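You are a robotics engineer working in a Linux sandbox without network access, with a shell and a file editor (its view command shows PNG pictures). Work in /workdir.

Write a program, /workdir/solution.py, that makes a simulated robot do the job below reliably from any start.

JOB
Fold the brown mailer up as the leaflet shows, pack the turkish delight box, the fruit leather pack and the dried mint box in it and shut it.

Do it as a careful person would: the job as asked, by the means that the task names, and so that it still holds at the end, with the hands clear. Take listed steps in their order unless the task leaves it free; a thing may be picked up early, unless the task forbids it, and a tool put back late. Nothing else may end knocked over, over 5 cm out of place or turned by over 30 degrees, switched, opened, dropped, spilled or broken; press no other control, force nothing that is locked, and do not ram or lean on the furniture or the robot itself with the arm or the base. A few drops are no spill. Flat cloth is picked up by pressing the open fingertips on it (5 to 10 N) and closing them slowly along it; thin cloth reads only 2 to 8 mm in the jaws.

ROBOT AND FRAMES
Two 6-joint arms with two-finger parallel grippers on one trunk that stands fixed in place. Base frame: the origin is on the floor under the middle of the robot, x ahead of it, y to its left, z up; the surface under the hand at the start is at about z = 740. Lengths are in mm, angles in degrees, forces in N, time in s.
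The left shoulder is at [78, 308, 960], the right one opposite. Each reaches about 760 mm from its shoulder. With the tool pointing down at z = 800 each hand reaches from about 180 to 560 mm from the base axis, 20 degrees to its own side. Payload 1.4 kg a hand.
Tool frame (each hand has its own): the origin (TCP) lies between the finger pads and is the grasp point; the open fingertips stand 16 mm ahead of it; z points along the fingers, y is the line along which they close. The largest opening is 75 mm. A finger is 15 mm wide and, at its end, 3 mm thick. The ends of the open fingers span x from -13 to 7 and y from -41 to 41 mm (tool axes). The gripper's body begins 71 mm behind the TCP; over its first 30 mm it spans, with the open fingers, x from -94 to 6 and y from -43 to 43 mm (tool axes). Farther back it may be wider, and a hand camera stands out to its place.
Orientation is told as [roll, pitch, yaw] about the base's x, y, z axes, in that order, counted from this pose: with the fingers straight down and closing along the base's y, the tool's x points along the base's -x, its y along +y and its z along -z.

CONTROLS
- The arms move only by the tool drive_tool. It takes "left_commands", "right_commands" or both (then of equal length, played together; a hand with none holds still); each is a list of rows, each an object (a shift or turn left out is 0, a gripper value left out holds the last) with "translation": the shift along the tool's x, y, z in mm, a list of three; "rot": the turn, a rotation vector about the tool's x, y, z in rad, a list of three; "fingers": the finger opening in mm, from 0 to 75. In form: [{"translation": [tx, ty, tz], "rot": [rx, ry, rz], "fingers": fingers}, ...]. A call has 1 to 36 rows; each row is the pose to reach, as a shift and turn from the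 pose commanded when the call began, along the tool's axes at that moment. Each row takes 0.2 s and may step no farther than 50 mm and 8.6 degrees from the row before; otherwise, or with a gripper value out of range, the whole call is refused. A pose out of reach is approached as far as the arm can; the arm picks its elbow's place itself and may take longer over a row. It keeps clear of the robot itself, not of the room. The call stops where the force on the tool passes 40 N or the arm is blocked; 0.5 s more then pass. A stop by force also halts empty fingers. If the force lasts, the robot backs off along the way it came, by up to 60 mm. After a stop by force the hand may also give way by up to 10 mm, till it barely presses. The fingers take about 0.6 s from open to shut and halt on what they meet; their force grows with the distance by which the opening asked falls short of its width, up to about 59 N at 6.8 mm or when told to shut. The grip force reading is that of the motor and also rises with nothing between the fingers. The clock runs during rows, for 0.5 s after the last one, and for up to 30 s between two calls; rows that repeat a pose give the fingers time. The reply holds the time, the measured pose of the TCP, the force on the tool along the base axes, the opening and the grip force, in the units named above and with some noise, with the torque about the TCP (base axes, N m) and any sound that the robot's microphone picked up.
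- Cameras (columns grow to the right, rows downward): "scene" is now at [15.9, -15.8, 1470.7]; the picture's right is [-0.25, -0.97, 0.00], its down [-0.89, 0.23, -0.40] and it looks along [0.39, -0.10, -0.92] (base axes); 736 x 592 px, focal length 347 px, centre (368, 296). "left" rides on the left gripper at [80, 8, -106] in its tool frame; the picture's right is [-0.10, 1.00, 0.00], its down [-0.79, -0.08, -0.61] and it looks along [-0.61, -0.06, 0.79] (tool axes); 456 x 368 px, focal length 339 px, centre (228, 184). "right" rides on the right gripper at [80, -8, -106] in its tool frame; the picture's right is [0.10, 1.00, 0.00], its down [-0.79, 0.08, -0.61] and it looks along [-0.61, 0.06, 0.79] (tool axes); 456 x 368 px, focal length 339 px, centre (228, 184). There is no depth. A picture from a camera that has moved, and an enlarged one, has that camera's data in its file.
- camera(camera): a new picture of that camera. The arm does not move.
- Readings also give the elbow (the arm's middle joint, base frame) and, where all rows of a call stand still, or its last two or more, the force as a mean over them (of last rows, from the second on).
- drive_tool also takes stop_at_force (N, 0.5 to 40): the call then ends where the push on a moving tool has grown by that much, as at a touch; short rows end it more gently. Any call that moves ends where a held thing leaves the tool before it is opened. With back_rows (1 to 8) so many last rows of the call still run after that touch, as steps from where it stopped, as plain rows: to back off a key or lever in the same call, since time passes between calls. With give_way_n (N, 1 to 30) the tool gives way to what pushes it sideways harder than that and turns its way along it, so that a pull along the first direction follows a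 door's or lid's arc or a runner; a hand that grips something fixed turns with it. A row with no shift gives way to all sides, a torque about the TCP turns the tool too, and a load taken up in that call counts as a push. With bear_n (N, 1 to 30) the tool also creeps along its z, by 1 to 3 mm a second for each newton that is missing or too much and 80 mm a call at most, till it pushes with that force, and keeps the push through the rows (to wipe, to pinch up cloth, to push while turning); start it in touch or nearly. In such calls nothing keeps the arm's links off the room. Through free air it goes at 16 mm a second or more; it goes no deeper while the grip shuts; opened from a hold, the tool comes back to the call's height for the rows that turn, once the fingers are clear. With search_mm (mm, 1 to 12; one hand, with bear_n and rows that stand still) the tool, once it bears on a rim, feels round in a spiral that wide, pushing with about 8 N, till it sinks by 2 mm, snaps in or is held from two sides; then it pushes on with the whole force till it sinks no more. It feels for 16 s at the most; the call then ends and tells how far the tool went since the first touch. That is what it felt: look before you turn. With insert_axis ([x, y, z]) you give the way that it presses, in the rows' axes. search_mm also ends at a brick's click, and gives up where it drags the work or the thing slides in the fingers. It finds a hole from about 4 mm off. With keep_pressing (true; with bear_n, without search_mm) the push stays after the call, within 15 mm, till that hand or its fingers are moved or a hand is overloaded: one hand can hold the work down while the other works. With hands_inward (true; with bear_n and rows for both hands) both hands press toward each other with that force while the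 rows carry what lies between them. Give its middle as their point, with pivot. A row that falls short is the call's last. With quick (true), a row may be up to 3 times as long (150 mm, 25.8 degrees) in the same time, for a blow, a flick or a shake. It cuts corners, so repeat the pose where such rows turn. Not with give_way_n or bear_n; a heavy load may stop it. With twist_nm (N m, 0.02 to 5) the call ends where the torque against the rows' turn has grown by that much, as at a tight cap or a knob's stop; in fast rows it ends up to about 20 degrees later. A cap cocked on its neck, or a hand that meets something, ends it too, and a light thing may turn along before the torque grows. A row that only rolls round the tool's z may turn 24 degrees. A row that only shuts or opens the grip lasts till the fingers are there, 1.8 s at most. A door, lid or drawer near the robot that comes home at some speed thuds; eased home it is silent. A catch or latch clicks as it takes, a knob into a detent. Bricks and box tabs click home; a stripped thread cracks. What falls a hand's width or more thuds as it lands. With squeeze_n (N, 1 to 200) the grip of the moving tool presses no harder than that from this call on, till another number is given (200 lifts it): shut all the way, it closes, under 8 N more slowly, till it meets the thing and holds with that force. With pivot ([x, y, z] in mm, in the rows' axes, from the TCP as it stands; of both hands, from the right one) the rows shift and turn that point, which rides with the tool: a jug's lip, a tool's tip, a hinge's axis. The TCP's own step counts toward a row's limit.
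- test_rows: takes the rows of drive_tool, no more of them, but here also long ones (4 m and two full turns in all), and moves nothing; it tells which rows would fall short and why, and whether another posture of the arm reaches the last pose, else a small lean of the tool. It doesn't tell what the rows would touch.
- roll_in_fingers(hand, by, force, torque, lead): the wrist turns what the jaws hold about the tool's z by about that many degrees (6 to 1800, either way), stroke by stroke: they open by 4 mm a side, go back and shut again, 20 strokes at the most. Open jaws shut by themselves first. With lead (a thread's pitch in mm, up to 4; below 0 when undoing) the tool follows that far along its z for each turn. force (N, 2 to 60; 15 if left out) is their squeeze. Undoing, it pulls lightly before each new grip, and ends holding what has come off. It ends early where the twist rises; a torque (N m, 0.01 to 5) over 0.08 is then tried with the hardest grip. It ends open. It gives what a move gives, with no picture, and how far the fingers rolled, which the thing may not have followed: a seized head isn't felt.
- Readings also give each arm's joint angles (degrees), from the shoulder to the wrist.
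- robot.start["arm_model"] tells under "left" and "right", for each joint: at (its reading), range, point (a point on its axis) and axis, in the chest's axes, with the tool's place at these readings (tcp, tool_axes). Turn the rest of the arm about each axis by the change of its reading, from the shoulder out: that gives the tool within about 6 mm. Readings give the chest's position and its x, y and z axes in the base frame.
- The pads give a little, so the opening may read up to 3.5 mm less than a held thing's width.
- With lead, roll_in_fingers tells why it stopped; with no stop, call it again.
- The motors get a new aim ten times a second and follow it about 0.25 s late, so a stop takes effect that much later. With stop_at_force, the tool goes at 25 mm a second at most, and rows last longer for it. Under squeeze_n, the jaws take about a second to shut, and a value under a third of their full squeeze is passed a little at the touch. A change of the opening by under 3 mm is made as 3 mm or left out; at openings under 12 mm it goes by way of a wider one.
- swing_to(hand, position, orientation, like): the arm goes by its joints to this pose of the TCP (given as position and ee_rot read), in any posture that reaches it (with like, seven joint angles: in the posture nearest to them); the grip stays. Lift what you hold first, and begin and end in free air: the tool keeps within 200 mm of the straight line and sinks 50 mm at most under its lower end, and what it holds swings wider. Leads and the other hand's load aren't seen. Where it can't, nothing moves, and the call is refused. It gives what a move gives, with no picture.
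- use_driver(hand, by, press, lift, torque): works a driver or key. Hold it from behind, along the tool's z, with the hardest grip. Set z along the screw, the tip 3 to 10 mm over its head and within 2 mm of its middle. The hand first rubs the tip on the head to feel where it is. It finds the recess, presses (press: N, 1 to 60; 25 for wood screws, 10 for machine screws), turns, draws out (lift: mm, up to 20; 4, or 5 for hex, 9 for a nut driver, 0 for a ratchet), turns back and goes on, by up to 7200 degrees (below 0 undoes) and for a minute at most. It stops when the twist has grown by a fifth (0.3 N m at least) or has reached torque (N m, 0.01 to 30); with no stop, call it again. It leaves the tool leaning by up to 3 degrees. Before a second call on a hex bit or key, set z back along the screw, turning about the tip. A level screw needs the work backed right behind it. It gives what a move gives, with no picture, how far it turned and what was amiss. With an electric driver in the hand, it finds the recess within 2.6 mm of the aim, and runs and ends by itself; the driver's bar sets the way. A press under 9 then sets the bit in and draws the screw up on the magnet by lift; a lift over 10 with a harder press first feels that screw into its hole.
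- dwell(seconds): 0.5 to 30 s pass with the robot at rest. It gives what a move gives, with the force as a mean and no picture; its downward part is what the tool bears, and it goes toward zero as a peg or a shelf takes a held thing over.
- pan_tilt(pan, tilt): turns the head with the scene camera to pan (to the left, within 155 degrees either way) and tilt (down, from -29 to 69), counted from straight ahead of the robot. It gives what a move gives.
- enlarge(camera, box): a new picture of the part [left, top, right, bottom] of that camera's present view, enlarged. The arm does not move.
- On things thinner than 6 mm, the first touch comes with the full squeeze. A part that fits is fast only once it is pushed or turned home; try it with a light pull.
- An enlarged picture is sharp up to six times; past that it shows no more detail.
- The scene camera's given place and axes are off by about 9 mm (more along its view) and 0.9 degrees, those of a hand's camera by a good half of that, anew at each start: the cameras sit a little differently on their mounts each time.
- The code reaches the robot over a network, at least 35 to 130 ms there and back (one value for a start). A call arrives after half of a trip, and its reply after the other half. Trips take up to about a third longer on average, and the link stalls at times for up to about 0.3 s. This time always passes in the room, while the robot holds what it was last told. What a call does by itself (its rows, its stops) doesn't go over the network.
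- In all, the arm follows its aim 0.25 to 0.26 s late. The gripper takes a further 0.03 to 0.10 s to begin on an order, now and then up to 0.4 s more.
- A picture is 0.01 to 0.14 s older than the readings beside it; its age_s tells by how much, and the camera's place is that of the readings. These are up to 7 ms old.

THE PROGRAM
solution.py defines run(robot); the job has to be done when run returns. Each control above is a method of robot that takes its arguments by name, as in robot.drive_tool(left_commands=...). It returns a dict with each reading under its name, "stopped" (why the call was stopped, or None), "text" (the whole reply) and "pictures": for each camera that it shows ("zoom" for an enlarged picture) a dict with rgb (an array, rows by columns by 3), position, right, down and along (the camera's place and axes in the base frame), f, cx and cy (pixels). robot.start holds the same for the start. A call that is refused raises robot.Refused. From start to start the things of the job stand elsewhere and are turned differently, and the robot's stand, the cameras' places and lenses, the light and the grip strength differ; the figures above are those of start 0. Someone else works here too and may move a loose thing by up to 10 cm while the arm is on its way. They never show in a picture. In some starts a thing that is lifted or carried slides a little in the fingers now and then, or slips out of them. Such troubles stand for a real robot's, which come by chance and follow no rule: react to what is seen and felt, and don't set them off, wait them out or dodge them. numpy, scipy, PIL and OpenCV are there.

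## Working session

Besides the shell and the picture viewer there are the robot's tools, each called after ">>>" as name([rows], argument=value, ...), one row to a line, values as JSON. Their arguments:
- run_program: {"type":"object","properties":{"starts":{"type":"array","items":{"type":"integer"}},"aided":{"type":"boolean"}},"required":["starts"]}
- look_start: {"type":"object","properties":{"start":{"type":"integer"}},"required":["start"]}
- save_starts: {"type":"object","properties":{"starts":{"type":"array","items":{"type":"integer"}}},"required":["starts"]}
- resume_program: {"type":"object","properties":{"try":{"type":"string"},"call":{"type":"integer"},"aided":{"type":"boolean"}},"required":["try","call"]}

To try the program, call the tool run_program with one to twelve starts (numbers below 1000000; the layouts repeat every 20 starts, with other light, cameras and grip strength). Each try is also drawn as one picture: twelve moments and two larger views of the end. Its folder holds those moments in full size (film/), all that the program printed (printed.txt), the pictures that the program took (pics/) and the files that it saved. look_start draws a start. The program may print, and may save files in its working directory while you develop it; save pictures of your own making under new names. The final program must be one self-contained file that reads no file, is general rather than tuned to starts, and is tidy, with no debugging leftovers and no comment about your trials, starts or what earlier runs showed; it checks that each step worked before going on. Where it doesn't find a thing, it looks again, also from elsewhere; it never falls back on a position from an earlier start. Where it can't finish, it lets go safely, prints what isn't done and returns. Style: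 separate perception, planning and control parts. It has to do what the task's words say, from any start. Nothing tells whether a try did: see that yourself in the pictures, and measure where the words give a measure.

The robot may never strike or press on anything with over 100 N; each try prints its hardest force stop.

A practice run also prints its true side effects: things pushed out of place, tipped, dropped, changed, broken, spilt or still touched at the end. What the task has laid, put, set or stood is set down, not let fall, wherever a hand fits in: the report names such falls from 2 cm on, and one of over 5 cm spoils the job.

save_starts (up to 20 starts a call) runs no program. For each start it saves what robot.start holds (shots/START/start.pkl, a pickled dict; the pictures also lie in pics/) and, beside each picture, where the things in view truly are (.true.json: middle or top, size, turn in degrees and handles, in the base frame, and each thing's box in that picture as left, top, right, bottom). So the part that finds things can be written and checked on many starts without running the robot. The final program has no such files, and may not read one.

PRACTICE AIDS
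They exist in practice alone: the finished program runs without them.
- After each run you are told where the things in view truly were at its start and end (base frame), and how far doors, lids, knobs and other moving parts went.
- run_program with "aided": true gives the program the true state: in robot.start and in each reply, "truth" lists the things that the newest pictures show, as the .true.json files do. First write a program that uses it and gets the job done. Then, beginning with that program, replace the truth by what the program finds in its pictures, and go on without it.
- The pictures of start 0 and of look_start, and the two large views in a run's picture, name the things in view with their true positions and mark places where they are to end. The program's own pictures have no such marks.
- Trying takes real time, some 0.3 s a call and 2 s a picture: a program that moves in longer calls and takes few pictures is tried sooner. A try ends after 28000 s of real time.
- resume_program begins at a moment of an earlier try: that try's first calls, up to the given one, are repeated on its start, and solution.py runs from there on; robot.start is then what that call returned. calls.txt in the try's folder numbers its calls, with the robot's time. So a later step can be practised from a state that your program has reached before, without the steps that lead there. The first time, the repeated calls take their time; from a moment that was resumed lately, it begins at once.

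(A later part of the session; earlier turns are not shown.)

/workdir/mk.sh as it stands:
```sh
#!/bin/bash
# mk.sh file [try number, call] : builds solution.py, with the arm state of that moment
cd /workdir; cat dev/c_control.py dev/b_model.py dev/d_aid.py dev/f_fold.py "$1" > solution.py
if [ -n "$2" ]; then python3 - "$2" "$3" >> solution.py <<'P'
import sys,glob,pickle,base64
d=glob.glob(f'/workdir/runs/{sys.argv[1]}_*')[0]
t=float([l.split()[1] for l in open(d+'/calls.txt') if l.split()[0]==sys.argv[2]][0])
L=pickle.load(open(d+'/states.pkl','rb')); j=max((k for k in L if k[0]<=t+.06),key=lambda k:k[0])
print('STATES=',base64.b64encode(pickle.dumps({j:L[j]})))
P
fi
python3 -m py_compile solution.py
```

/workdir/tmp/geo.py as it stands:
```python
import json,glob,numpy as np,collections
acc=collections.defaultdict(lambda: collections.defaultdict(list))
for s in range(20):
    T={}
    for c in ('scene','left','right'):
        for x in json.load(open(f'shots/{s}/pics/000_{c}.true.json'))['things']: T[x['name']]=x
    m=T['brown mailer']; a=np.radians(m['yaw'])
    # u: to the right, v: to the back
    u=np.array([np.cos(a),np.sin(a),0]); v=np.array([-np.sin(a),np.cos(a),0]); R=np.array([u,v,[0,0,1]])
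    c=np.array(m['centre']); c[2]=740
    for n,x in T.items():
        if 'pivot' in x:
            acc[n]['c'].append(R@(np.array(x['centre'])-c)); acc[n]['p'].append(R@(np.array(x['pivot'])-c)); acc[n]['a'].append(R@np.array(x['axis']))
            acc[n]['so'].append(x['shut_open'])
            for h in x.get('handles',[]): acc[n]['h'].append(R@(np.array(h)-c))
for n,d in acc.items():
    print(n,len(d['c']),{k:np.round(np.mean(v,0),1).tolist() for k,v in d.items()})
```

```bash
cd /workdir && cat dev/f_fold.py && cat dev/x.py
```

```text
def lean(M,hand,side=0,back=0,camera='out'):
    """tool leaning to its own side and toward the robot by so many degrees"""
    s=SIDE[hand]; z=vec(-s*np.tan(np.radians(side)),np.tan(np.radians(back)),-1)
    return M.tool(z,(s,0,0) if camera=='out' else (0,-1,0))
def hold(A,M,hand,u,v,rot,force=14):
    A.move({hand:[M.way((u,v,130),rot,0),M.way((u,v,15))]})
    A.move({hand:[M.way((u,v,3)),M.way((u,v,3),force=(0,0,-force))]},step=10)
def padway(M,rot,grip,out):
    """ways for the end of the finger that lies toward out"""
    y=M.R.T@rot[:,1]; off=y*np.sign(y@out)*grip/2
    return (lambda p,force=(0,0,0): M.way(np.array(p)-off,rot,grip,force)),off
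def lift_edge(A,M,h,hinge,out,length,rot,deg=44,push=5,across=1.3,grip=40):
    hinge=vec(*hinge,0); out=vec(*out,0); P=hinge+out*(length+10); W,off=padway(M,rot,grip,out)
    A.move({h:[W(P+20*UP)]})
    A.move({h:[W(P+2*UP),W(P+2*UP,-2*UP)]},step=6)
    z=(M.inv(A.tip(h))+off)[2]; E=hinge+out*(length-2)+z*UP
    A.move({h:[W(E,-2*UP-out*2.5),W(E,-2.5*UP-out*push)]},step=6)
    at=M.inv(A.tip(h))+off; print('  edge z',z.round(1),at,'off',((at-hinge)@out-length).round(1))
    hinge=hinge+out*((at-hinge)@out-length)+at[2]*UP
    e=lambda a: cos(a)*out+sin(a)*UP; n=lambda a: cos(a)*UP-sin(a)*out
    A.move({h:[W(hinge+length*e(a),-push*e(a)+n(a)*across*min(1,a/12)) for a in np.arange(0,deg+1,4)]},step=10)
    return lambda: A.move({h:[W(hinge+length*e(deg)),W(hinge+length*e(deg)+15*out+10*UP)]},step=15)
def drag(A,D,M,G,force=7):
    pts={'left':(-125,0),'right':(125,0)}
    A.move({h:[M.way((*pts[h],130),lean(M,h,10,0,'front'),0),M.way((*pts[h],15))] for h in HANDS})
    A.move({h:[M.way((*pts[h],3)),M.way((*pts[h],3),force=(0,0,-force))] for h in HANDS},step=10)
    y0=np.degrees(np.arctan2(M.R[1,0],M.R[0,0])); y1=np.degrees(np.arctan2(G.R[1,0],G.R[0,0]))
    Fs=[Frame(*(M.o+(G.o-M.o)*t)[:2],y0+(y1-y0)*t) for t in np.linspace(0,1,6)[1:]]
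    def f(h):
        d=unit(G.P(*pts[h],0)-M.P(*pts[h],0)); return d*force*.4-force*UP
    A.move({h:[Way(F.P(*pts[h],3),lean(F,h,10,0,'front'),0,f(h)) for F in Fs] for h in HANDS},step=15)
    A.move({h:[G.way((*pts[h],3)),G.way((*pts[h],130))] for h in HANDS},step=20)
    return D.look('dragged',half=200)
def pincer(A,M,h,edge,out,rot,deg=45,squeeze=10,press=25,D=None):
    """rot: upright orientation, closing along out"""
    edge=vec(*edge,0); out=vec(*out,0); axis=M.R@np.cross(out,UP); sg=np.sign((M.R.T@rot[:,1])@out)
    def W(p,which,a,grip,force=(0,0,0),share=1,half=37.5):
        R=turn(axis,a)@rot
        return M.way(np.array(p)-which*sg*half*(M.R.T@R[:,1]),R,grip,force,share*which*sg*half)
    P=edge+6*out
    A.move({h:[W(P+60*UP,1,-8,75),W(P+15*UP,1,-8,75)]})
    A.move({h:[W(P+2*UP,1,-8,75),W(P+2*UP,1,-8,75,-2*UP)]},step=6)
    at=lambda which: M.inv(A.tip(h)+which*sg*A.width(h)/2*A.pose(h)[1][:,1])
    z=at(1)[2]; P=edge-6*out+z*UP
    A.move({h:[W(P,1,-8,75,-2*UP-3*out)]},step=6); P=at(1); print('  pad at',P-edge,z.round(1))
    Q=P-75*out+3*UP
    A.move({h:[W(P,1,-2,75,-4*UP),W(Q,-1,-2,75,-press*UP,0)]},step=12); print('  tips',at(1),at(-1),M.R.T@A.push(h))
    if D: D.look('pressed',hands=[])
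    A.move({h:[W(Q,-1,-2,55,-press*UP,0)]},rest=4,squeeze_n=squeeze); print('  width',A.width(h))
    path=[W(Q,-1,-2,55,-press*UP,1,36)]
    for a in np.arange(2,deg+1,4):
        path.append(W(Q,-1,a,55,-press*UP,1,36))
        if D:
            A.move({h:path},step=10); path=[]; D.look(a,hands=[]); print('  tips',at(1),at(-1),A.width(h),A.reading[h+'_gripper_force']); a<20 and A.robot.enlarge(camera=h,box=[100,100,380,324])
    if path: A.move({h:path},step=10)
    A.move({h:[W(Q,-1,deg,75),W(Q+40*UP,-1,deg,75),W(Q+100*UP,-1,0,75)]},step=20,squeeze_n=200)
def swing(A,M,h,H,out,rot,until,holder=None,down=28,squeeze=4,limit=20,stride=9,D=None):
    H=vec(*H); out=vec(*out,0); along=np.cross(UP,out); e=lambda a: cos(a)*out+sin(a)*UP; n=lambda a: cos(a)*UP-sin(a)*out
    for k in range(40):
        p=M.inv(A.tip(h))-H; a=np.degrees(np.arctan2(p@UP,p@out)); a+=360*(a<-90); r=np.hypot(p@UP,p@out)
        f=M.R.T@A.push(h); t=np.clip(f@n(a),0,limit)
        if D and k%2==0: D.look(f'a={a:.0f} r={r:.0f} t={f@n(a):.1f} c={-f@e(a):.1f}',hands=[])
        if a>until-2 or t>=limit: break
        b=min(a+stride,until); F=(t+.4)*n(b)-(squeeze+.15*t)*e(b)
        paths={h:[M.way(H+r*e(b),rot(b),0,F)]}
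        if holder: paths[holder]=[A.goal[holder]._replace(force=M.R@(-(F@out)*out-down*UP))]
        A.move(paths,step=25)
    return a,r
Grasp=namedtuple('Grasp','hand panel point slant flip')
def grasp_pose(M,g):
    R,_=M.place(g.panel); z=turn(UP,g.slant)@-PANELS[g.panel].out
    return M.on(g.panel,vec(*g.point,0)),R@tool_axes(z,g.flip*np.cross(UP,z))
def scoop(A,M,g,tau,depth,D=None,gap=46,clear=8,angles=None):
    """pinch a panel whose edge stands a little off the table, bending it to tau"""
    h=g.hand; out=M.axes@PANELS[g.panel].out; N=M.bent(angles or {g.panel:tau}); tip,rot=grasp_pose(N,g); z=rot[:,2]
    e=cos(tau)*out+sin(tau)*UP; n=cos(tau)*UP-sin(tau)*out
    E=M.on(g.panel,vec(*g.point,0)+depth*PANELS[g.panel].out); T=E-depth*e-(1.5+clear)*n
    W=lambda p,grip,f=(0,0,0): Way(p+n*grip/2,rot,grip,vec(*f))
    short=max(0,(743-T[2])/e[2]); T=T+short*e
    A.move({h:[W(T-80*z,gap),W(T-28*z,gap)]}); miss=A.goal[h].tip-A.tip(h); print('  miss',miss,'short',short)
    A.move({h:[W(T-14*z+miss,gap),W(T+miss,gap,2*z*(short>0))]},step=7)
    if D: D.look('scoop',hands=[h]); D.side(h)
    T=T+miss+(clear+4)*n; tip=tip+short*e
    A.move({h:[W(T,gap-2*clear-8),W(T+(tip-T)*.1,10),W(T+(tip-T)*.3,0),W(tip,0,-4*UP)]},step=8,rest=2)
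    return N,g._replace(point=vec(*g.point)+short*PANELS[g.panel].out[:2])
def let_go(A,g,M,rest,gap=30):
    """ease the panel back to about where it stays, open, and draw off"""
    N=M.bent(rest if isinstance(rest,dict) else {g.panel:rest}); carry(A,g,between(M,N,4),2); release(A,g.hand,gap)
def release(A,h,gap=30,off=None):
    tip,rot=A.pose(h); A.move({h:[Way(tip,rot,0),Way(tip,rot,gap),Way(tip,rot,gap),Way(tip+55*(-rot[:,2] if off is None else off),rot,gap)]},step=15,squeeze_n=200)
def carry(A,g,states,down=5,step=20):
    A.move({g.hand:[Way(*grasp_pose(M,g),0,-down*UP) for M in states]},step=step)
def between(M,N,n=8):
    return [Mailer(M.origin+(N.origin-M.origin)*t,M.yaw+(N.yaw-M.yaw)*t,{k:M.angle(k)+(N.angle(k)-M.angle(k))*t for k in PANELS}) for t in np.arange(1,n+1)/n]
def held(A,h):
    if not .8<A.width(h)<5: raise Failure(f'{h} holds nothing {A.width(h)}')
def grab(A,M,g,gap=34,down=3):
    h=g.hand; tip,rot=grasp_pose(M,g); z=-M.place(g.panel)[0]@PANELS[g.panel].out if 'wall' in g.panel else rot[:,2]
    A.move({h:[Way(tip-75*z,rot,gap),Way(tip-45*z,rot,gap)]},squeeze_n=200); miss=A.goal[h].tip-A.tip(h)
    A.move({h:[Way(tip+miss,rot,gap),Way(tip+miss,rot,0),Way(tip+miss,rot,0,-down*UP)]},step=15,rest=1); held(A,h)
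def away(A,h,M,z=150):
    s=SIDE[h]; p=M.inv(A.goal[h].tip); A.move({h:[Way(M.at(p[0],p[1],max(p[2],z))),Way(vec(330,-s*300,930),M.tool((0,0,-1),(0,-1,0)))]})
def raised(M,z): return Mailer(M.origin+z*UP,M.yaw,M.angles)
def both(A,gs,states,downs,step=20):
    A.move({g.hand:[Way(*grasp_pose(M,g),0,-d*UP) for M in states] for g,d in zip(gs,downs)},step=step)
def overfold(A,M,g,to,force,squeeze,hold=5,D=None):
    """the tool keeps its lean and the panel pivots in a light grip"""
    h=g.hand; rot=A.goal[h].rot; a0=M.angle(g.panel); W=lambda a,f: Way(grasp_pose(M.bent({g.panel:a}),g)[0],rot,0,-f*UP)
    A.move({h:[W(a0,force[0])]},step=10); A.move({h:[A.goal[h]]},rest=2,squeeze_n=squeeze)
    A.move({h:[W(a,f) for a,f in zip(np.linspace(a0,to,5),np.linspace(*force,5))]},step=8)
    A.robot.dwell(seconds=hold)
    if D: D.look('over',hands=[h])
    A.move({h:[W((a0+to)/2,force[0]*.6),W(a0,4)]},step=10)
def chain(h,t1,t2): return {h+' outer wall':t1,h+' wall top':t2,h+' inner wall':t2}
def park(A,h,M):
    s=SIDE[h]; tip,rot=A.goal[h][:2]; p=M.inv(tip)
    A.move({h:[Way(M.at(p[0],p[1],max(p[2],150)),rot),Way(vec(330,-s*290,910),tool_axes((0,0,-1),(-1,0,0)))]})
def anchor(A,M,h,u,slant):
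    s=SIDE[h]; g=Grasp(h,'front wall',(s*u,-100),s*slant,-s); grab(A,M,g,down=8); return g
def front_ear(A,D,M,h,to=143):
    s=SIDE[h]; n=h+' front ear'; g=Grasp(h,n,(s*122,-97),-s*80,s); N=M.bent({n:8,'front wall':88})
    grab(A,N,g); N2=N.bent({n:to}); carry(A,g,between(N,N2,10),1); A.robot.dwell(seconds=6); D.look(n,hands=[h])
    let_go(A,g,N2,85,24)
def back_ear(A,D,M,an,h,to=120):
    s=SIDE[h]; n=h+' back ear'; g=Grasp(h,n,(s*120,85),-s*17,s)
    carry(A,an,[raised(M,58)],-1)
    N,g=scoop(A,raised(M,34),g,55,22,gap=64,clear=14)
    N=raised(N,-34); both(A,[an,g],[N],[5,3])
    N2=N.bent({n:to}); carry(A,g,between(N,N2,6),4); A.robot.dwell(seconds=6); D.look(n,hands=[h])
    let_go(A,g,N2,72,24)
def side_wall(A,D,M,an,h,t1=86,t2=60):
    s=SIDE[h]; g=Grasp(h,h+' inner wall',(s*205,0),-s*15,s)
    carry(A,an,[raised(M,58)],-1)
    N,g=scoop(A,raised(M,50),g,55,22,gap=64,clear=14,angles=chain(h,5,25))
    N=raised(N,-50); both(A,[an,g],[N],[5,3]); release(A,an.hand); park(A,an.hand,M); D.look('side',hands=[h])
    for a,b in ((5,t2),(t1,(120-t1)/2)):
        N2=N.bent(chain(h,a,b)); carry(A,g,between(N,N2,6),3); N=N2; A.robot.dwell(seconds=4); D.look((a,b),hands=[h])
    let_go(A,g,N,chain(h,.63*(t1-12),.6*(t2-12)),24)
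def upright(M,h,out=0,back=0):
    s=SIDE[h]; return M.tool(cos(back)*vec(-s*sin(out),0,-cos(out))+vec(0,sin(back),0),(0,-1,0))
def press_flat(A,D,M,h,u0,v,high,inner,low,side,down,hold=5):
    s=SIDE[h]; R=upright(M,h); W=lambda u,z,f=(0,0,0): M.way((s*(u0+u),v,z),R,0,f)
    A.move({h:[W(55,120),W(55,high)]})
    A.move({h:[W(25,high),W(0,high,(-s*side,0,0)),W(-inner,high,(-s*side*.9,0,-down*.5))]},step=15); D.look('in',hands=[h])
    A.move({h:[W(-inner,low,(-s*side*.3,0,-down))]},step=8); A.robot.dwell(seconds=hold); D.look('flat',hands=[h])
    A.move({h:[W(-inner,high,(-s*side*.5,0,0)),W(-inner+15,high+15),W(15,80),W(15,130)]},step=20)
def outer_wall(A,D,M,an,h,v=-25):
    s=SIDE[h]; R=upright(M,h,40); W=lambda u,z,f=(0,0,0),R=R: M.way((s*u,v,z),R,0,f)
    carry(A,an,[raised(M,58)],-1)
    A.move({h:[W(270,130),W(230,22),W(160,20)]}); D.look('under',hands=[h])
    e=lambda a: vec(s*cos(a),0,sin(a)); n=lambda a: vec(-s*sin(a),0,cos(a)); H=vec(s*93.4,v,1.5)
    f=lambda a: .2*np.radians(.365*a+7.6)/.055*n(a)
    A.move({h:[W(145,22,f(30))],an.hand:[Way(*grasp_pose(M,an),0,-8*UP)]},step=12); D.look('down',hands=[h])
    S=np.arange(40,93,7.5)
    A.move({h:[M.way(H+52*e(a)-4.5*n(a),upright(M,h,40-(a-40)*.4),0,f(a)) for a in S],an.hand:[Way(*grasp_pose(M,an),0,-8*UP-M.axes@f(a)*vec(.5,.5,0)) for a in S]},step=15)
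    A.robot.dwell(seconds=5); D.look('up',hands=[h])
    A.move({h:[M.way(H+52*e(55)-4.5*n(55),R,0),W(175,45),W(230,120)],an.hand:[Way(*grasp_pose(M,an),0,-8*UP)]},step=20)
def pin(A,M,h,u,v,R,force=6):
    z=M.axes.T@R[:,2]; P=vec(u,v,3)
    A.move({h:[M.way(P-130*z,R,0),M.way(P-20*z)]}); A.move({h:[M.way(P),M.way(P,force=(0,0,-force))]},step=10)
    return lambda: A.move({h:[M.way(P),M.way(P-130*z)]})
def back_wall(A,D,M,to=86):
    n='left back ear'; g=Grasp('left',n,(-122,92),-9,-1)
    unpin=pin(A,M,'right',25,0,upright(M,'right',12,12))
    grab(A,M,g); N=M.bent({n:90}); carry(A,g,[N],3); N2=N.bent({'back wall':68}); carry(A,g,between(N,N2,6),4); A.robot.dwell(seconds=5); D.look('back 1',hands=['left'])
    let_go(A,g,N2,{'back wall':35,n:M.angle(n)},30); M=D.look('free',hands=[])
    g=Grasp('left',n,(-122,92),-45,-1); grab(A,M.bent({n:max(80,M.angle(n))}),g); unpin(); A.move({'right':[M.way((200,-30,190),upright(M,'right',30,28))]})
    N=M.bent({n:90}); carry(A,g,[N],3); N2=N.bent({'back wall':to}); carry(A,g,between(N,N2,6),6)
    return g,N2
def straddle(M,h,t1,r,tilt,grip,force=(0,0,0),back=28,v=0,off=0):
    """outer fingertip on the outer wall, r from its foot, the tool tilted outward from the wall"""
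    s=SIDE[h]; e=lambda a: vec(s*cos(a),0,sin(a)); n=lambda a: vec(-s*sin(a),0,cos(a)); a=t1-tilt
    return M.way(vec(s*93.4,v,1.5)+r*e(t1)-(1.5+off)*n(t1)+grip/2*n(a),M.tool(-cos(back)*e(a)+vec(0,sin(back),0),(0,-1,0)),grip,force)
def roll_over(A,D,M,h):
    s=SIDE[h]; t=M.angle(h+' outer wall'); n=lambda a: vec(-s*sin(a),0,cos(a)); W=lambda *a,**k: straddle(M,h,*a,**k)
    P=W(t,50,25,54,off=8); z=M.axes@vec(s*cos(t-10),0,sin(t-10))
    A.move({h:[P._replace(tip=P.tip+90*z+30*UP),P._replace(tip=P.tip+45*z)]}); D.look('near',hands=[h])
    A.move({h:[P,W(t,50,25,50)]},step=12); D.look('on',hands=[h]); D.side(h)
    A.move({h:[W(a,50,25,50,2*(a-t)/40*n(a)) for a in np.linspace(t,90,6)]},step=12); D.look('up',hands=[h]); D.side(h)
    A.move({h:[W(90,42,12,45,2*n(90)),W(90,34,4,34,2*n(90))]},step=8); D.look('down',hands=[h]); D.side(h)
    A.move({h:[W(90,30,0,22,n(90)),W(90,30,0,16)]},step=8,rest=1); D.look('ten',hands=[h]); D.side(h)
    A.move({h:[W(90,30,0,0,off=-5)]},step=8,rest=3); D.look('shut',hands=[h]); D.side(h)
PALM=vec(6,0,-87)
def outer_wall2(A,D,M,h,v=-25,lift=45):
    s=SIDE[h]; o=OTHER[h]; R=upright(M,h,40); W=lambda u,z,f=(0,0,0),R=R: M.way((s*u,v,z),R,0,f); G=A.goal[o]._replace(aside=0.)
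    A.move({o:[G._replace(tip=G.tip+lift*UP,force=UP)]},step=15)
    A.move({h:[W(270,130),W(230,22),W(160,20)]}); D.look('under',hands=[h])
    e=lambda a: vec(s*cos(a),0,sin(a)); n=lambda a: vec(-s*sin(a),0,cos(a)); H=vec(s*93.4,v,1.5)
    f=lambda a: .2*np.radians(.365*a+7.6)/.055*n(a)
    A.move({h:[W(145,22,f(30))],o:[G._replace(force=-8*UP)]},step=12); D.look('down',hands=[h])
    S=np.arange(40,93,7.5)
    A.move({h:[M.way(H+52*e(a)-4.5*n(a),upright(M,h,40-(a-40)*.4),0,f(a)) for a in S],o:[G._replace(force=-8*UP-M.axes@f(a)*vec(.5,.5,0)) for a in S]},step=15)
    A.robot.dwell(seconds=5); D.look('up',hands=[h])
    A.move({h:[M.way(H+52*e(55)-4.5*n(55),R,0),W(175,45),W(230,120)],o:[G._replace(force=-8*UP)]},step=20)
def soft(A,paths,**k):
    try: A.move(paths,**k)
    except Failure:
        if 'left the tool' not in A.reading['stopped']: raise
        A.move(paths,**k)
def roll_over(A,D,M,h,t):
    s=SIDE[h]; n=lambda a: vec(-s*sin(a),0,cos(a)); W=lambda *a,back=40,**k: straddle(M,h,*a,back=back,v=32,**k)
    P=W(t,50,25,54,off=8); z=M.axes@vec(s*cos(t-10),0,sin(t-10))
    A.move({h:[P._replace(tip=P.tip+90*z+30*UP),P._replace(tip=P.tip+45*z)]})
    A.move({h:[P,W(t,50,25,50)]},step=12); D.look('on',hands=[h])
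    A.move({h:[W(a,50,25,50,1.2*(a-t)/40*n(a)) for a in np.linspace(t,90,6)]},step=12); D.look('up',hands=[h])
    A.move({h:[W(90,42,12,45,n(90),back=44),W(90,32,2,38,n(90),back=50)]},step=8); D.look('down',hands=[h])
    soft(A,{h:[W(90,32,0,10,back=50),W(90,32,0,10,back=50)._replace(grip=0)]},step=8,rest=8); D.look('shut',hands=[h])
def latch(A,D,M,h):
    def L(t):
        D.note(A.robot.enlarge(camera='scene',box=[250,200,500,400])); M=D.frame()
        print(t,[round(M.angle(h+' '+k),1) for k in ('outer wall','wall top','inner wall')],A.width(h),A.force(h),'palm',M.inv(A.tip(h)+A.pose(h)[1]@PALM),A.push(h)[2].round())
    tip,rot=A.pose(h)
    A.move({h:[Way(tip,rot,13),Way(tip-7*UP,rot,13,-8*UP,PALM)]},step=5,rest=2); L('open')
    A.move({h:[Way(A.tip(h),rot,13,-14*UP,PALM)]},step=10,rest=1); L(14)
    A.move({h:[Way(A.tip(h),rot,0,-14*UP,PALM)]},rest=5,squeeze_n=3); L('light')
    for f in (24,30,34,35,36,36):
        A.move({h:[Way(A.tip(h)-UP,A.pose(h)[1],0,-f*UP,PALM)]},step=10,rest=6); L(f)
        if 'click' in A.reading['text']: break
    A.move({h:[Way(A.tip(h)+5*UP,A.pose(h)[1],0,-8*UP)]},step=15); L('off')
def chain(h,t1,t3): return {h+' outer wall':t1,h+' wall top':2+.1*t3,h+' inner wall':t3}
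def raise_side(A,D,M,g):
    h=g.hand; o=OTHER[h]; s=SIDE[h]; G=A.goal[o]._replace(aside=0.); t0,t3=M.angle(h+' outer wall'),M.angle(h+' inner wall')
    n=lambda a: M.axes@vec(-s*sin(a),0,cos(a))
    def go(S):
        A.move({h:[Way(*grasp_pose(M.bent(chain(h,a,b)),g),0,f*n(a)) for a,b,f in S],o:[G._replace(force=-8*UP-f*n(a)) for a,b,f in S]},step=20)
    go([(a,t3+(8-t3)*(a-t0)/(90-t0),.8+1.6*a/90) for a in np.linspace(t0,90,8)[1:]]); A.robot.dwell(seconds=5); D.look('raised')
    go([(a,b,f) for a,b,f in zip(np.linspace(90,45,5),np.linspace(8,72,5),np.linspace(2,0,5))]); A.robot.dwell(seconds=3); D.look('bent')
    go([(48,42,0)]); release(A,h,24)
def roll_over(A,D,M,h,t):
    s=SIDE[h]; n=lambda a: vec(-s*sin(a),0,cos(a)); W=lambda *a,back=40,**k: straddle(M,h,*a,back=back,v=32,**k)
    P=W(t,100,0,60,off=62); z=M.axes@vec(s*cos(t-10),0,sin(t-10))
    A.move({h:[P._replace(tip=P.tip+60*UP),P]})
    A.move({h:[W(t,92,10,60,off=25),W(t,70,20,56,off=10)]},step=12); D.look('swept',hands=[h])
    A.move({h:[W(t,50,25,54,off=5),W(t,50,25,50)]},step=12); D.look('on',hands=[h])
    A.move({h:[W(a,50,25,50,1.2*(a-t)/40*n(a)) for a in np.linspace(t,90,6)]},step=12); D.look('up',hands=[h])
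    A.move({h:[W(90,42,12,45,n(90),back=44),W(90,32,2,38,n(90),back=50)]},step=8); D.look('down',hands=[h])
    soft(A,{h:[W(90,32,0,10,back=50),W(90,32,0,10,back=50)._replace(grip=0)]},step=8,rest=8); D.look('shut',hands=[h])
def roll_over(A,D,M,h,t):
    s=SIDE[h]; n=lambda a: vec(-s*sin(a),0,cos(a)); W=lambda *a,back=30,**k: straddle(M,h,*a,back=back,v=32,**k)
    H=vec(s*(93.4+72*cos(t)),32,1.5+72*sin(t))
    def inner(du,dz,el,grip=66,back=34): return M.way(H+vec(s*du,0,dz)-grip/2*n(el),M.tool(-cos(back)*vec(s*cos(el),0,sin(el))+vec(0,sin(back),0),(0,-1,0)),grip)
    A.move({h:[inner(30,100,50),inner(25,48,50)]})
    A.move({h:[inner(-10,42,38),W(t+8,50,t+8-30,54,off=3)]},step=12); D.look('on',hands=[h])
    A.move({h:[W(a,50,min(25,a-30),50,1.5*(a-t)/40*n(a),back=30+10*(a-t)/(90-t)) for a in np.linspace(t+12,90,6)]},step=12); D.look('up',hands=[h])
    A.move({h:[W(90,42,12,45,n(90),back=44),W(90,32,2,38,n(90),back=50)]},step=8); D.look('down',hands=[h])
    soft(A,{h:[W(90,32,0,10,back=50),W(90,32,0,10,back=50)._replace(grip=0)]},step=8,rest=8); D.look('shut',hands=[h])
def item_grasp(h,c,yaw):
    best=None
    for flip in (0,180):
        e=vec(cos(yaw+flip),sin(yaw+flip),0)
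        for lean in sorted(range(-44,45,2),key=abs):
            rot=tool_axes(-cos(lean)*UP+sin(lean)*e,e); m=min(joint_margin(h,vec(c[0],c[1],z),rot) for z in (743,800))
            if m>6:
                if best is None or abs(lean)-min(m,30)*.2<best[0]: best=(abs(lean)-min(m,30)*.2,rot,yaw+flip)
                break
    return best[1:]
def pack(A,D,M,name,floor,h='left'):
    t=D.T[name]; c=vec(*t['centre']); L,Wd,H=t['size']; rot,yaw=item_grasp(h,c,t['yaw']); low=max(5,H-14)
    P=vec(c[0],c[1],740+low); z=rot[:,2]
    A.move({h:[Way(P+110*UP,rot,75),Way(P+40*UP,rot,75)]}); miss=A.goal[h].tip-A.tip(h)
    A.move({h:[Way(P+miss,rot,75)]},step=15); A.move({h:[Way(P+miss,rot,0)]},rest=5,squeeze_n=14); w=A.width(h); print(name,'width',w,'miss',miss,A.tip(h)-P)
    R=turn(UP,M.yaw+180-yaw)@rot; Q=M.at(0,2,floor+low)
    A.move({h:[Way(P+105*UP,rot,0),Way(M.at(0,-5,110),R,0),Way(M.at(0,2,max(floor+low+20,85)),R,0)]}); miss=(A.goal[h].tip-A.tip(h))*vec(1,1,0)
    A.move({h:[Way(Q+miss+15*UP,R,0)]},step=15); A.move({h:[Way(Q+miss,R,0,-3*UP)]},step=6,rest=1); D.look('in',hands=[h]); D.side(h)
    A.move({h:[Way(Q+miss,R,w+9),Way(Q+miss,R,w+9),Way(M.at(0,0,110)+miss,R,w+9)]},step=20,squeeze_n=200)
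    return floor+H
def pack(A,D,M,name,floor,h='left'):
    t=D.T[name]; c=vec(*t['centre']); L,Wd,H=t['size']; rot,yaw=item_grasp(h,c,t['yaw']); low=H-12
    P=vec(c[0],c[1],740+low); z=rot[:,2]
    R=turn(M.axes[:,0],12)@turn(UP,M.yaw+180-yaw)@rot; via=Way(M.at(-240,-15,120),R,0)
    A.move({h:[Way(P+110*UP,rot,75),Way(P+40*UP,rot,75)]}); miss=A.goal[h].tip-A.tip(h)
    A.move({h:[Way(P+miss,rot,75)]},step=15); A.move({h:[Way(P+miss,rot,0)]},rest=5,squeeze_n=12); w=A.width(h); print(name,'width',w,'miss',miss,A.tip(h)-P)
    Q=M.at(0,6,floor+low+5)
    A.move({h:[Way(P+105*UP,rot,0),via,Way(M.at(0,-15,110),R,0),Way(M.at(0,-6,max(floor+low+25,85)),R,0)]}); miss=(A.goal[h].tip-A.tip(h))*vec(1,1,0)
    A.move({h:[Way(Q+miss+15*UP,R,0)]},step=15); A.move({h:[Way(Q+miss,R,0,-3*UP)]},step=6,rest=1); D.look('in',hands=[h])
    A.goal[h]=A.goal[h]._replace(grip=w+7)
    A.move({h:[Way(Q+miss,R,w+7),Way(Q+miss,R,w+7),Way(Q+miss,R,w+7),Way(M.at(0,-12,115)+miss,R,w+7),via._replace(grip=75)]},step=20)
    return floor+H
def fold_flap(A,D,M,h='left'):
    s=SIDE[h]; H=M.inv(M.on('tuck flap',vec(0,231.8,0))); R=M.tool((-s*sin(35),0,-cos(35)),(s,0,0))
    W=lambda v,z,grip=70: M.way(H+vec(s*5,v+grip/2,z),R,grip)
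    A.move({h:[M.way((s*220,-20,200),R,70),M.way((s*200,H[1]+60,H[2]+90),R,70),W(25,85),W(25,32)]})
    for p in ((-25,28),(-48,10),(-46,-10),(-28,-28)): A.move({h:[W(*p)]},step=12); D.look(p,hands=[h],P=(0,20,120),half=150)
    soft(A,{h:[M.way(H+vec(s*5,-3,-28),R,0)]},step=8,rest=3,squeeze_n=200); A.robot.dwell(seconds=5); D.look('flat',hands=[h],P=(0,20,120),half=150)
    A.move({h:[M.way(H+vec(s*5,-3,-28),R,20),M.way(H+vec(s*5,-15,-10),R,60),M.way(H+vec(s*5,-15,50),R,70),M.way((s*220,-20,220),R,70)]},step=20)
def wing_way(M,h,du,dv,grip,z=128,el=35,force=(0,0,0)):
    """front finger du outside the wing's crease and dv behind the lid"""
    s=SIDE[h]; v=M.inv(M.on('lid',vec(0,185,0)))[1]
    return M.way((s*(81.7+du),v+dv+grip/2,z),M.tool((-s*cos(el),0,-sin(el)),(0,0,1)),grip,force)
def fold_wings(A,D,M,hands):
    def go(*P,**k): A.move({h:[wing_way(M,h,*p) for p in P] for h in hands},**k)
    go((130,0,64,190),(90,24,64,150),(26,24,64))
    for p in ((26,-8),(20,-28),(-10,-32),(-28,-28)): go((*p,64),step=12); D.look(p,hands=hands,P=(0,20,120),half=170)
    soft(A,{h:[wing_way(M,h,-28,-2,0)] for h in hands},step=8,rest=3,squeeze_n=200); A.robot.dwell(seconds=4); D.look('flat',hands=hands,P=(0,20,120),half=170)
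def leave_wing(A,M,h):
    A.move({h:[wing_way(M,h,-28,-12,20),wing_way(M,h,-15,-36,64),wing_way(M,h,40,-40,64,150),wing_way(M,h,110,-40,64,190)]},step=15)
def run(robot):
    A=DevArms(robot); D=Aid(robot,A); D.note(robot.camera(camera='scene')); M=D.frame().bent({'back wall':90,'lid':3})
    fold_wings(A,D,M,['left']); leave_wing(A,M,'left'); D.look('free',hands=[],P=(0,20,120),half=150)
```

```bash
cd /workdir; cat dev/fake.py dev/geo.py dev/shape.py z.sh dev/mont.py; ls runs | tail -5; ls runs/064*; cat runs/064*/calls.txt | tail -5
```

```text
"""dry run of solution.py: reach, arm-arm gap (on commanded poses), plate and table clearance"""
import sys,pickle,copy
exec(open('/workdir/dev/geo.py').read())
src=open('/workdir/solution.py').read(); G={}
exec(compile(src,'solution.py','exec'),G)
X0=[float(a) for a in sys.argv[1:4]]+[eval(a) for a in sys.argv[4:5]]
st=pickle.load(open('/workdir/shots/7/start.pkl','rb'))
import warnings; warnings.simplefilter('ignore')
class Robot:
    start=st
    class Refused(Exception): pass
    def drive_tool(s,**k): return dict(st)
    def dwell(s,**k): return dict(st)
    camera=enlarge=pan_tilt=dwell
class FakeArms(G['Arms']):
    n=0; extra=None
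    def __init__(s,r):
        super().__init__(r)
        if 'STATES' in G:
            import base64; s.aim,g,s.drift,s.extra=list(pickle.loads(base64.b64decode(G['STATES'])).values())[0]; s.goal={h:G['Way'](*w) for h,w in g.items()}
    def pose(s,h):
        if h in getattr(s,'goal',{}): w=s.goal[h]; return w.tip,G['reachable'](h,w.tip,w.rot)
        return super().pose(h)
    def push(s,h): return s.goal[h].force
    def width(s,h): return max(2,s.goal[h].grip) if h in s.goal else 75
    def after(s,ends): pass
    def move(s,paths,step=35,rest=0,**o):
        aims={h:s._aims(h,s._steps(h,p,step)) for h,p in paths.items()}; n=max(len(a) for a in aims.values()); worst=(1e9,); pl=(1e9,); tb=(1e9,)
        for i in sorted(set(list(range(0,n,3))+[n-1])):
            cur={h:(aims[h][min(i,len(aims[h])-1)] if h in aims else (*s.aim[h],s.goal[h])) for h in HANDS}
            P={h:parts(h,c[0],c[1],c[2].grip) for h,c in cur.items()}
            g=gap(P['left'],P['right'])
            if len(g)>1: worst=min(worst,(g[0]-(20 if 'fore' in g or 'j4' in g else 0),*g[1:],i))
            for h in aims:
                for k,Q in P[h].items():
                    if k!='fore': pl=min(pl,(np.hypot(np.maximum(Q[:,0]-150,0),np.maximum(abs(Q[:,2]-885)-15,0)).min(),h,k,i))
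                w=cur[h][2]
                for k,Q in parts(h,w.tip,G['reachable'](h,w.tip,w.rot),w.grip).items():
                    if k!='fing': tb=min(tb,(Q[:,2].min()-740,h,k,i))
        s.n+=1; f=sys._getframe(1); msg=[]
        if worst[0]<25: msg.append(f'ARMS {worst[0]:.0f} {worst[1:]}/{n}')
        if pl[0]<25: msg.append(f'PLATE {pl[0]:.0f} {pl[1:]}/{n}')
        if tb[0]<12: msg.append(f'TABLE {tb[0]:.0f} {tb[1:]}/{n}')
        for h,a in aims.items():
            le=max(np.degrees(np.linalg.norm(rotvec(w.rot.T@G['reachable'](h,w.tip,w.rot)))) for _,_,w,_ in a)
            if le>1: msg.append(f'{h} leans {le:.0f}')
        if msg: print(f'move {s.n} {f.f_code.co_name}:{f.f_lineno}',*msg)
        return super().move(paths,step,rest,**o)
class FakeAid:
    def __init__(s,r,a): s.M=G['Frame'](*X0); s.new={}; s.T={t['name']:t for t in __import__('json').load(open('/workdir/shots/7/pics/000_scene.true.json'))['things']}
    def frame(s): return s.M
    def note(s,r): pass
    def look(s,*a,**k): return s.M
    def side(s,h): pass
G['DevArms']=FakeArms; G['Aid']=FakeAid; G['print']=lambda *a,**k:None
G['run'](Robot()); print('dry run done')
"""offline feasibility: joint margins and clearances of a tool pose against table, plate and the mailer's panels"""
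exec(open('/workdir/dev/shape.py').read()); exec(open('/workdir/dev/b_model.py').read())
import cv2
np.set_printoptions(precision=1, suppress=True, linewidth=200)
def _fill(p,d=5):
    o=p.outline[:,:2]; lo,hi=o.min(0),o.max(0); G=np.stack(np.meshgrid(np.arange(lo[0],hi[0],d),np.arange(lo[1],hi[1],d)),-1).reshape(-1,2)
    G=[g for g in G if cv2.pointPolygonTest(o.astype(np.float32),(float(g[0]),float(g[1])),False)>0]
    for a,b in zip(o,np.roll(o,-1,0)): G+=list(np.linspace(a,b,int(np.linalg.norm(b-a)/3)+2))
    return np.c_[np.array(G),np.zeros(len(G))]
FILL={n:_fill(p) for n,p in PANELS.items()}
def check(hand,tip,rot,grip=0,M=None,skip=(),P=None):
    m=joint_margin(hand,tip,rot)
    if m<=-90: return dict(joint=m,table=-99,plate=-99,card=-99,what='')
    P=parts(hand,tip,rot,grip); Q=np.vstack([v for k,v in P.items() if k!='fore']); B=np.vstack([v for k,v in P.items() if k!='fing'])
    out=dict(joint=m,table=B[:,2].min()-740,plate=np.hypot(np.maximum(Q[:,0]-150,0),np.maximum(abs(Q[:,2]-885)-15,0)).min(),card=99,what='')
    if M is not None:
        t=cKDTree(Q); tb=cKDTree(B)
        for n in PANELS:
            d=(tb if n in skip else t).query(M.on(n,FILL[n]),distance_upper_bound=out['card']+2)[0].min()-1.5
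            if d<out['card']: out['card'],out['what']=d,n
    return out
def worst(L):
    o={k:round(min(c[k] for c in L)) for k in ('joint','table','plate','card')}; o['what']=min(L,key=lambda c:c['card'])['what']; return o
def pinch_pose(M,name,point,slant,flip):
    """tool in the panel's plane, pointing at the hinge, turned by slant about the panel's normal"""
    R,_=M.place(name); z=turn(UP,slant)@-PANELS[name].out
    return M.on(name,vec(*point,0)),R@tool_axes(z,flip*np.cross(UP,z))
import warnings; warnings.simplefilter('ignore')
def scan(hand,name,point,slant,flip,M0,A,other=None,extra=lambda a:{}):
    s=''
    for a in A:
        M=M0.bent({name:a,**extra(a)}); tip,rot=pinch_pose(M,name,point,slant,flip); s+=flag(hand,tip,rot,0,M,(name,),other)
    return s
def flag(hand,tip,rot,grip,M,skip=(),other=None):
    q=inverse(hand,tip,rot)
    if q is None or np.isnan(q).any(): return 'R'
    m=np.minimum(q-JOINT_RANGE[:,0],JOINT_RANGE[:,1]-q)
    if m.min()<=5: return str(m.argmin()+1)
    r=check(hand,tip,rot,grip,M,skip); c='t' if r['table']<=12 else 'p' if r['plate']<=20 else 'c' if r['card']<=4 else '#'
    if c=='#' and other is not None:
        g=gap(parts(hand,tip,rot,grip),other)
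        if g[0]-(20 if 'fore' in g or 'j4' in g else 0)<25: c='a'
    return c
exec(open('/workdir/dev/c_control.py').read())
from scipy.spatial import cKDTree
def _box(x0,x1,y0,y1,z0,z1,d=8):
    g=[np.linspace(a,b,max(2,int((b-a)/d)+1)) for a,b in ((x0,x1),(y0,y1),(z0,z1))]
    P=np.stack(np.meshgrid(*g,indexing='ij'),-1).reshape(-1,3)
    k=(P[:,0]==x0)|(P[:,0]==x1)|(P[:,1]==y0)|(P[:,1]==y1)|(P[:,2]==z0)|(P[:,2]==z1)
    return P[k]
def _cyl(a,b,r,d=9):
    L=np.linalg.norm(b-a); e=(b-a)/L; p=unit(np.cross(e,[.3,.5,.81])); q=np.cross(e,p); out=[]
    for t in np.linspace(0,L,int(L/d)+2):
        for rr in ((r,r*.6,r*.2) if t in (0,L) else (r,)):
            an=np.linspace(0,2*np.pi,max(3,int(2*np.pi*rr/d)),endpoint=False)
            out.append(a+t*e+rr*(np.outer(np.cos(an),p)+np.outer(np.sin(an),q)))
    return np.vstack(out)
def fingers(grip=0):
    out=[]
    for z in np.r_[np.arange(16,-20,-3),np.arange(-20,-72,-6)]:
        d=16-z; x0=np.interp(d,[0,10,30,87],[-5,-11,-28,-84]); th=np.interp(d,[0,40,87],[3,13,38])
        for x in np.linspace(x0,6,max(3,int((6-x0)/5))):
            for s in (-1,1):
                out+=[(x,s*(grip/2+th),z)]+([(x,s*grip/2,z)] if grip else [])
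        for y in np.linspace(0,th,max(2,int(th/5)+1))[:-1]:
            for s in (-1,1): out+=[(x0,s*(grip/2+y),z),(6,s*(grip/2+y),z)]
    return np.array(out)
PLATE=_box(-94,6,-43,43,-92,-71); CYL=_cyl(vec(-44,0,-92),vec(-44,0,-195),29)
def parts(hand,tip,rot,grip=0):
    s=SIDE[hand]; q=inverse(hand,tip,rot); tcp=tip-rot@TIP; T=lambda P: tcp+P@rot.T
    out,across=vec(cos(s*q[0]),sin(s*q[0]),0),vec(-sin(s*q[0]),cos(s*q[0]),0)
    link=lambda d: sin(d)*out+cos(d)*UP
    elbow=shoulder(hand)+20*out+UPPER_ARM*link(q[1]); pitch=elbow+FOREARM*link(q[1]+q[2]-ELBOW_BEND); last=link(q[1]+q[2]+q[3]); wrist=pitch+WRIST_LINK*last; x0=np.cross(across,last)
    cy=-8*s
    return {'fing':T(fingers(grip)),'plate':T(PLATE),'cyl':T(CYL),'cam':T(np.vstack([_box(72,98,cy-13,cy+13,-128,-102),_cyl(vec(-15,cy,-130),vec(80,cy,-118),6)])),
      'j5':_cyl(wrist-25*x0,wrist-80*x0,31),'j4':_cyl(pitch-35*across,pitch+35*across,33),'fore':_cyl(pitch,elbow,32,14)}
def gap(a,b):
    best=(1e9,)
    for n,P in a.items():
        t=cKDTree(P)
        for m,Q in b.items():
            d=t.query(Q,distance_upper_bound=min(best[0],200))[0].min()
            if d<best[0]: best=(d,n,m)
    return best
#!/bin/bash
# z.sh [run number] [cols] [scale] [sed selection]
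d=$(ls -d runs/${1:-}* | tail -1)
python3 dev/mont.py tmp/a.png ${2:-3} ${3:-0.6} $(ls $d/pics/*zoom.png | sed -n "${4:-p}")
import sys,glob
from PIL import Image, ImageDraw
# usage: mont.py out cols scale files...
out,cols,sc=sys.argv[1],int(sys.argv[2]),float(sys.argv[3]); fs=sys.argv[4:]
w,h=int(736*sc),int(592*sc)
W=Image.new('RGB',(w*cols,h*((len(fs)+cols-1)//cols)))
for i,f in enumerate(fs):
    im=Image.open(f).convert('RGB').resize((w,h),Image.LANCZOS); ImageDraw.Draw(im).text((3,3),f.split('/')[-1],fill=(255,255,0))
    W.paste(im,((i%cols)*w,(i//cols)*h))
W.save(out)
060_start7
061_start7
062_start7
063_start7
064_start7
calls.txt
film
film.png
pics
printed.txt
solution.py
states.pkl
373 635.7 s drive_tool
374 641.3 s dwell
375 641.4 s enlarge
376 645.9 s drive_tool
377 646.0 s enlarge
```

```bash
cd /workdir && sed -i "s/v=M.inv(M.on('lid',vec(0,185,0)))\[1\]/v=M.local(M.on('lid',vec(0,185,0)))[1]/" dev/f_fold.py && ./mk.sh dev/x.py 064 377 && python3 dev/fake.py 340 -4 -81 "{'front wall':89,'back wall':90,'lid':3}"
```

```text
Traceback (most recent call last):
  File "/workdir/dev/fake.py", line 56, in <module>
    G['run'](Robot()); print('dry run done')
    ~~~~~~~~^^^^^^^^^
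  File "solution.py", line 640, in run
    fold_wings(A,D,M,['left']); leave_wing(A,M,'left'); D.look('free',hands=[],P=(0,20,120),half=150)
    ~~~~~~~~~~^^^^^^^^^^^^^^^^
  File "solution.py", line 633, in fold_wings
    go((130,0,64,190),(90,24,64,150),(26,24,64))
    ~~^^^^^^^^^^^^^^^^^^^^^^^^^^^^^^^^^^^^^^^^^^
  File "solution.py", line 632, in go
    def go(*P,**k): A.move({h:[wing_way(M,h,*p) for p in P] for h in hands},**k)
                    ~~~~~~^^^^^^^^^^^^^^^^^^^^^^^^^^^^^^^^^^^^^^^^^^^^^^^^^^^^^^
  File "/workdir/dev/fake.py", line 28, in move
    aims={h:s._aims(h,s._steps(h,p,step)) for h,p in paths.items()}; n=max(len(a) for a in aims.values()); worst=(1e9,); pl=(1e9,); tb=(1e9,)
            ~~~~~~~^^^^^^^^^^^^^^^^^^^^^^
  File "solution.py", line 185, in _aims
    q = inverse(hand, way.tip, reachable(hand, way.tip, way.rot))
                               ~~~~~~~~~^^^^^^^^^^^^^^^^^^^^^^^^
  File "solution.py", line 118, in reachable
    raise Failure('a place is out of reach of the %s hand: %s' % (hand, np.round(tip)))
Failure: a place is out of reach of the left hand: [316. 213. 952.]
```

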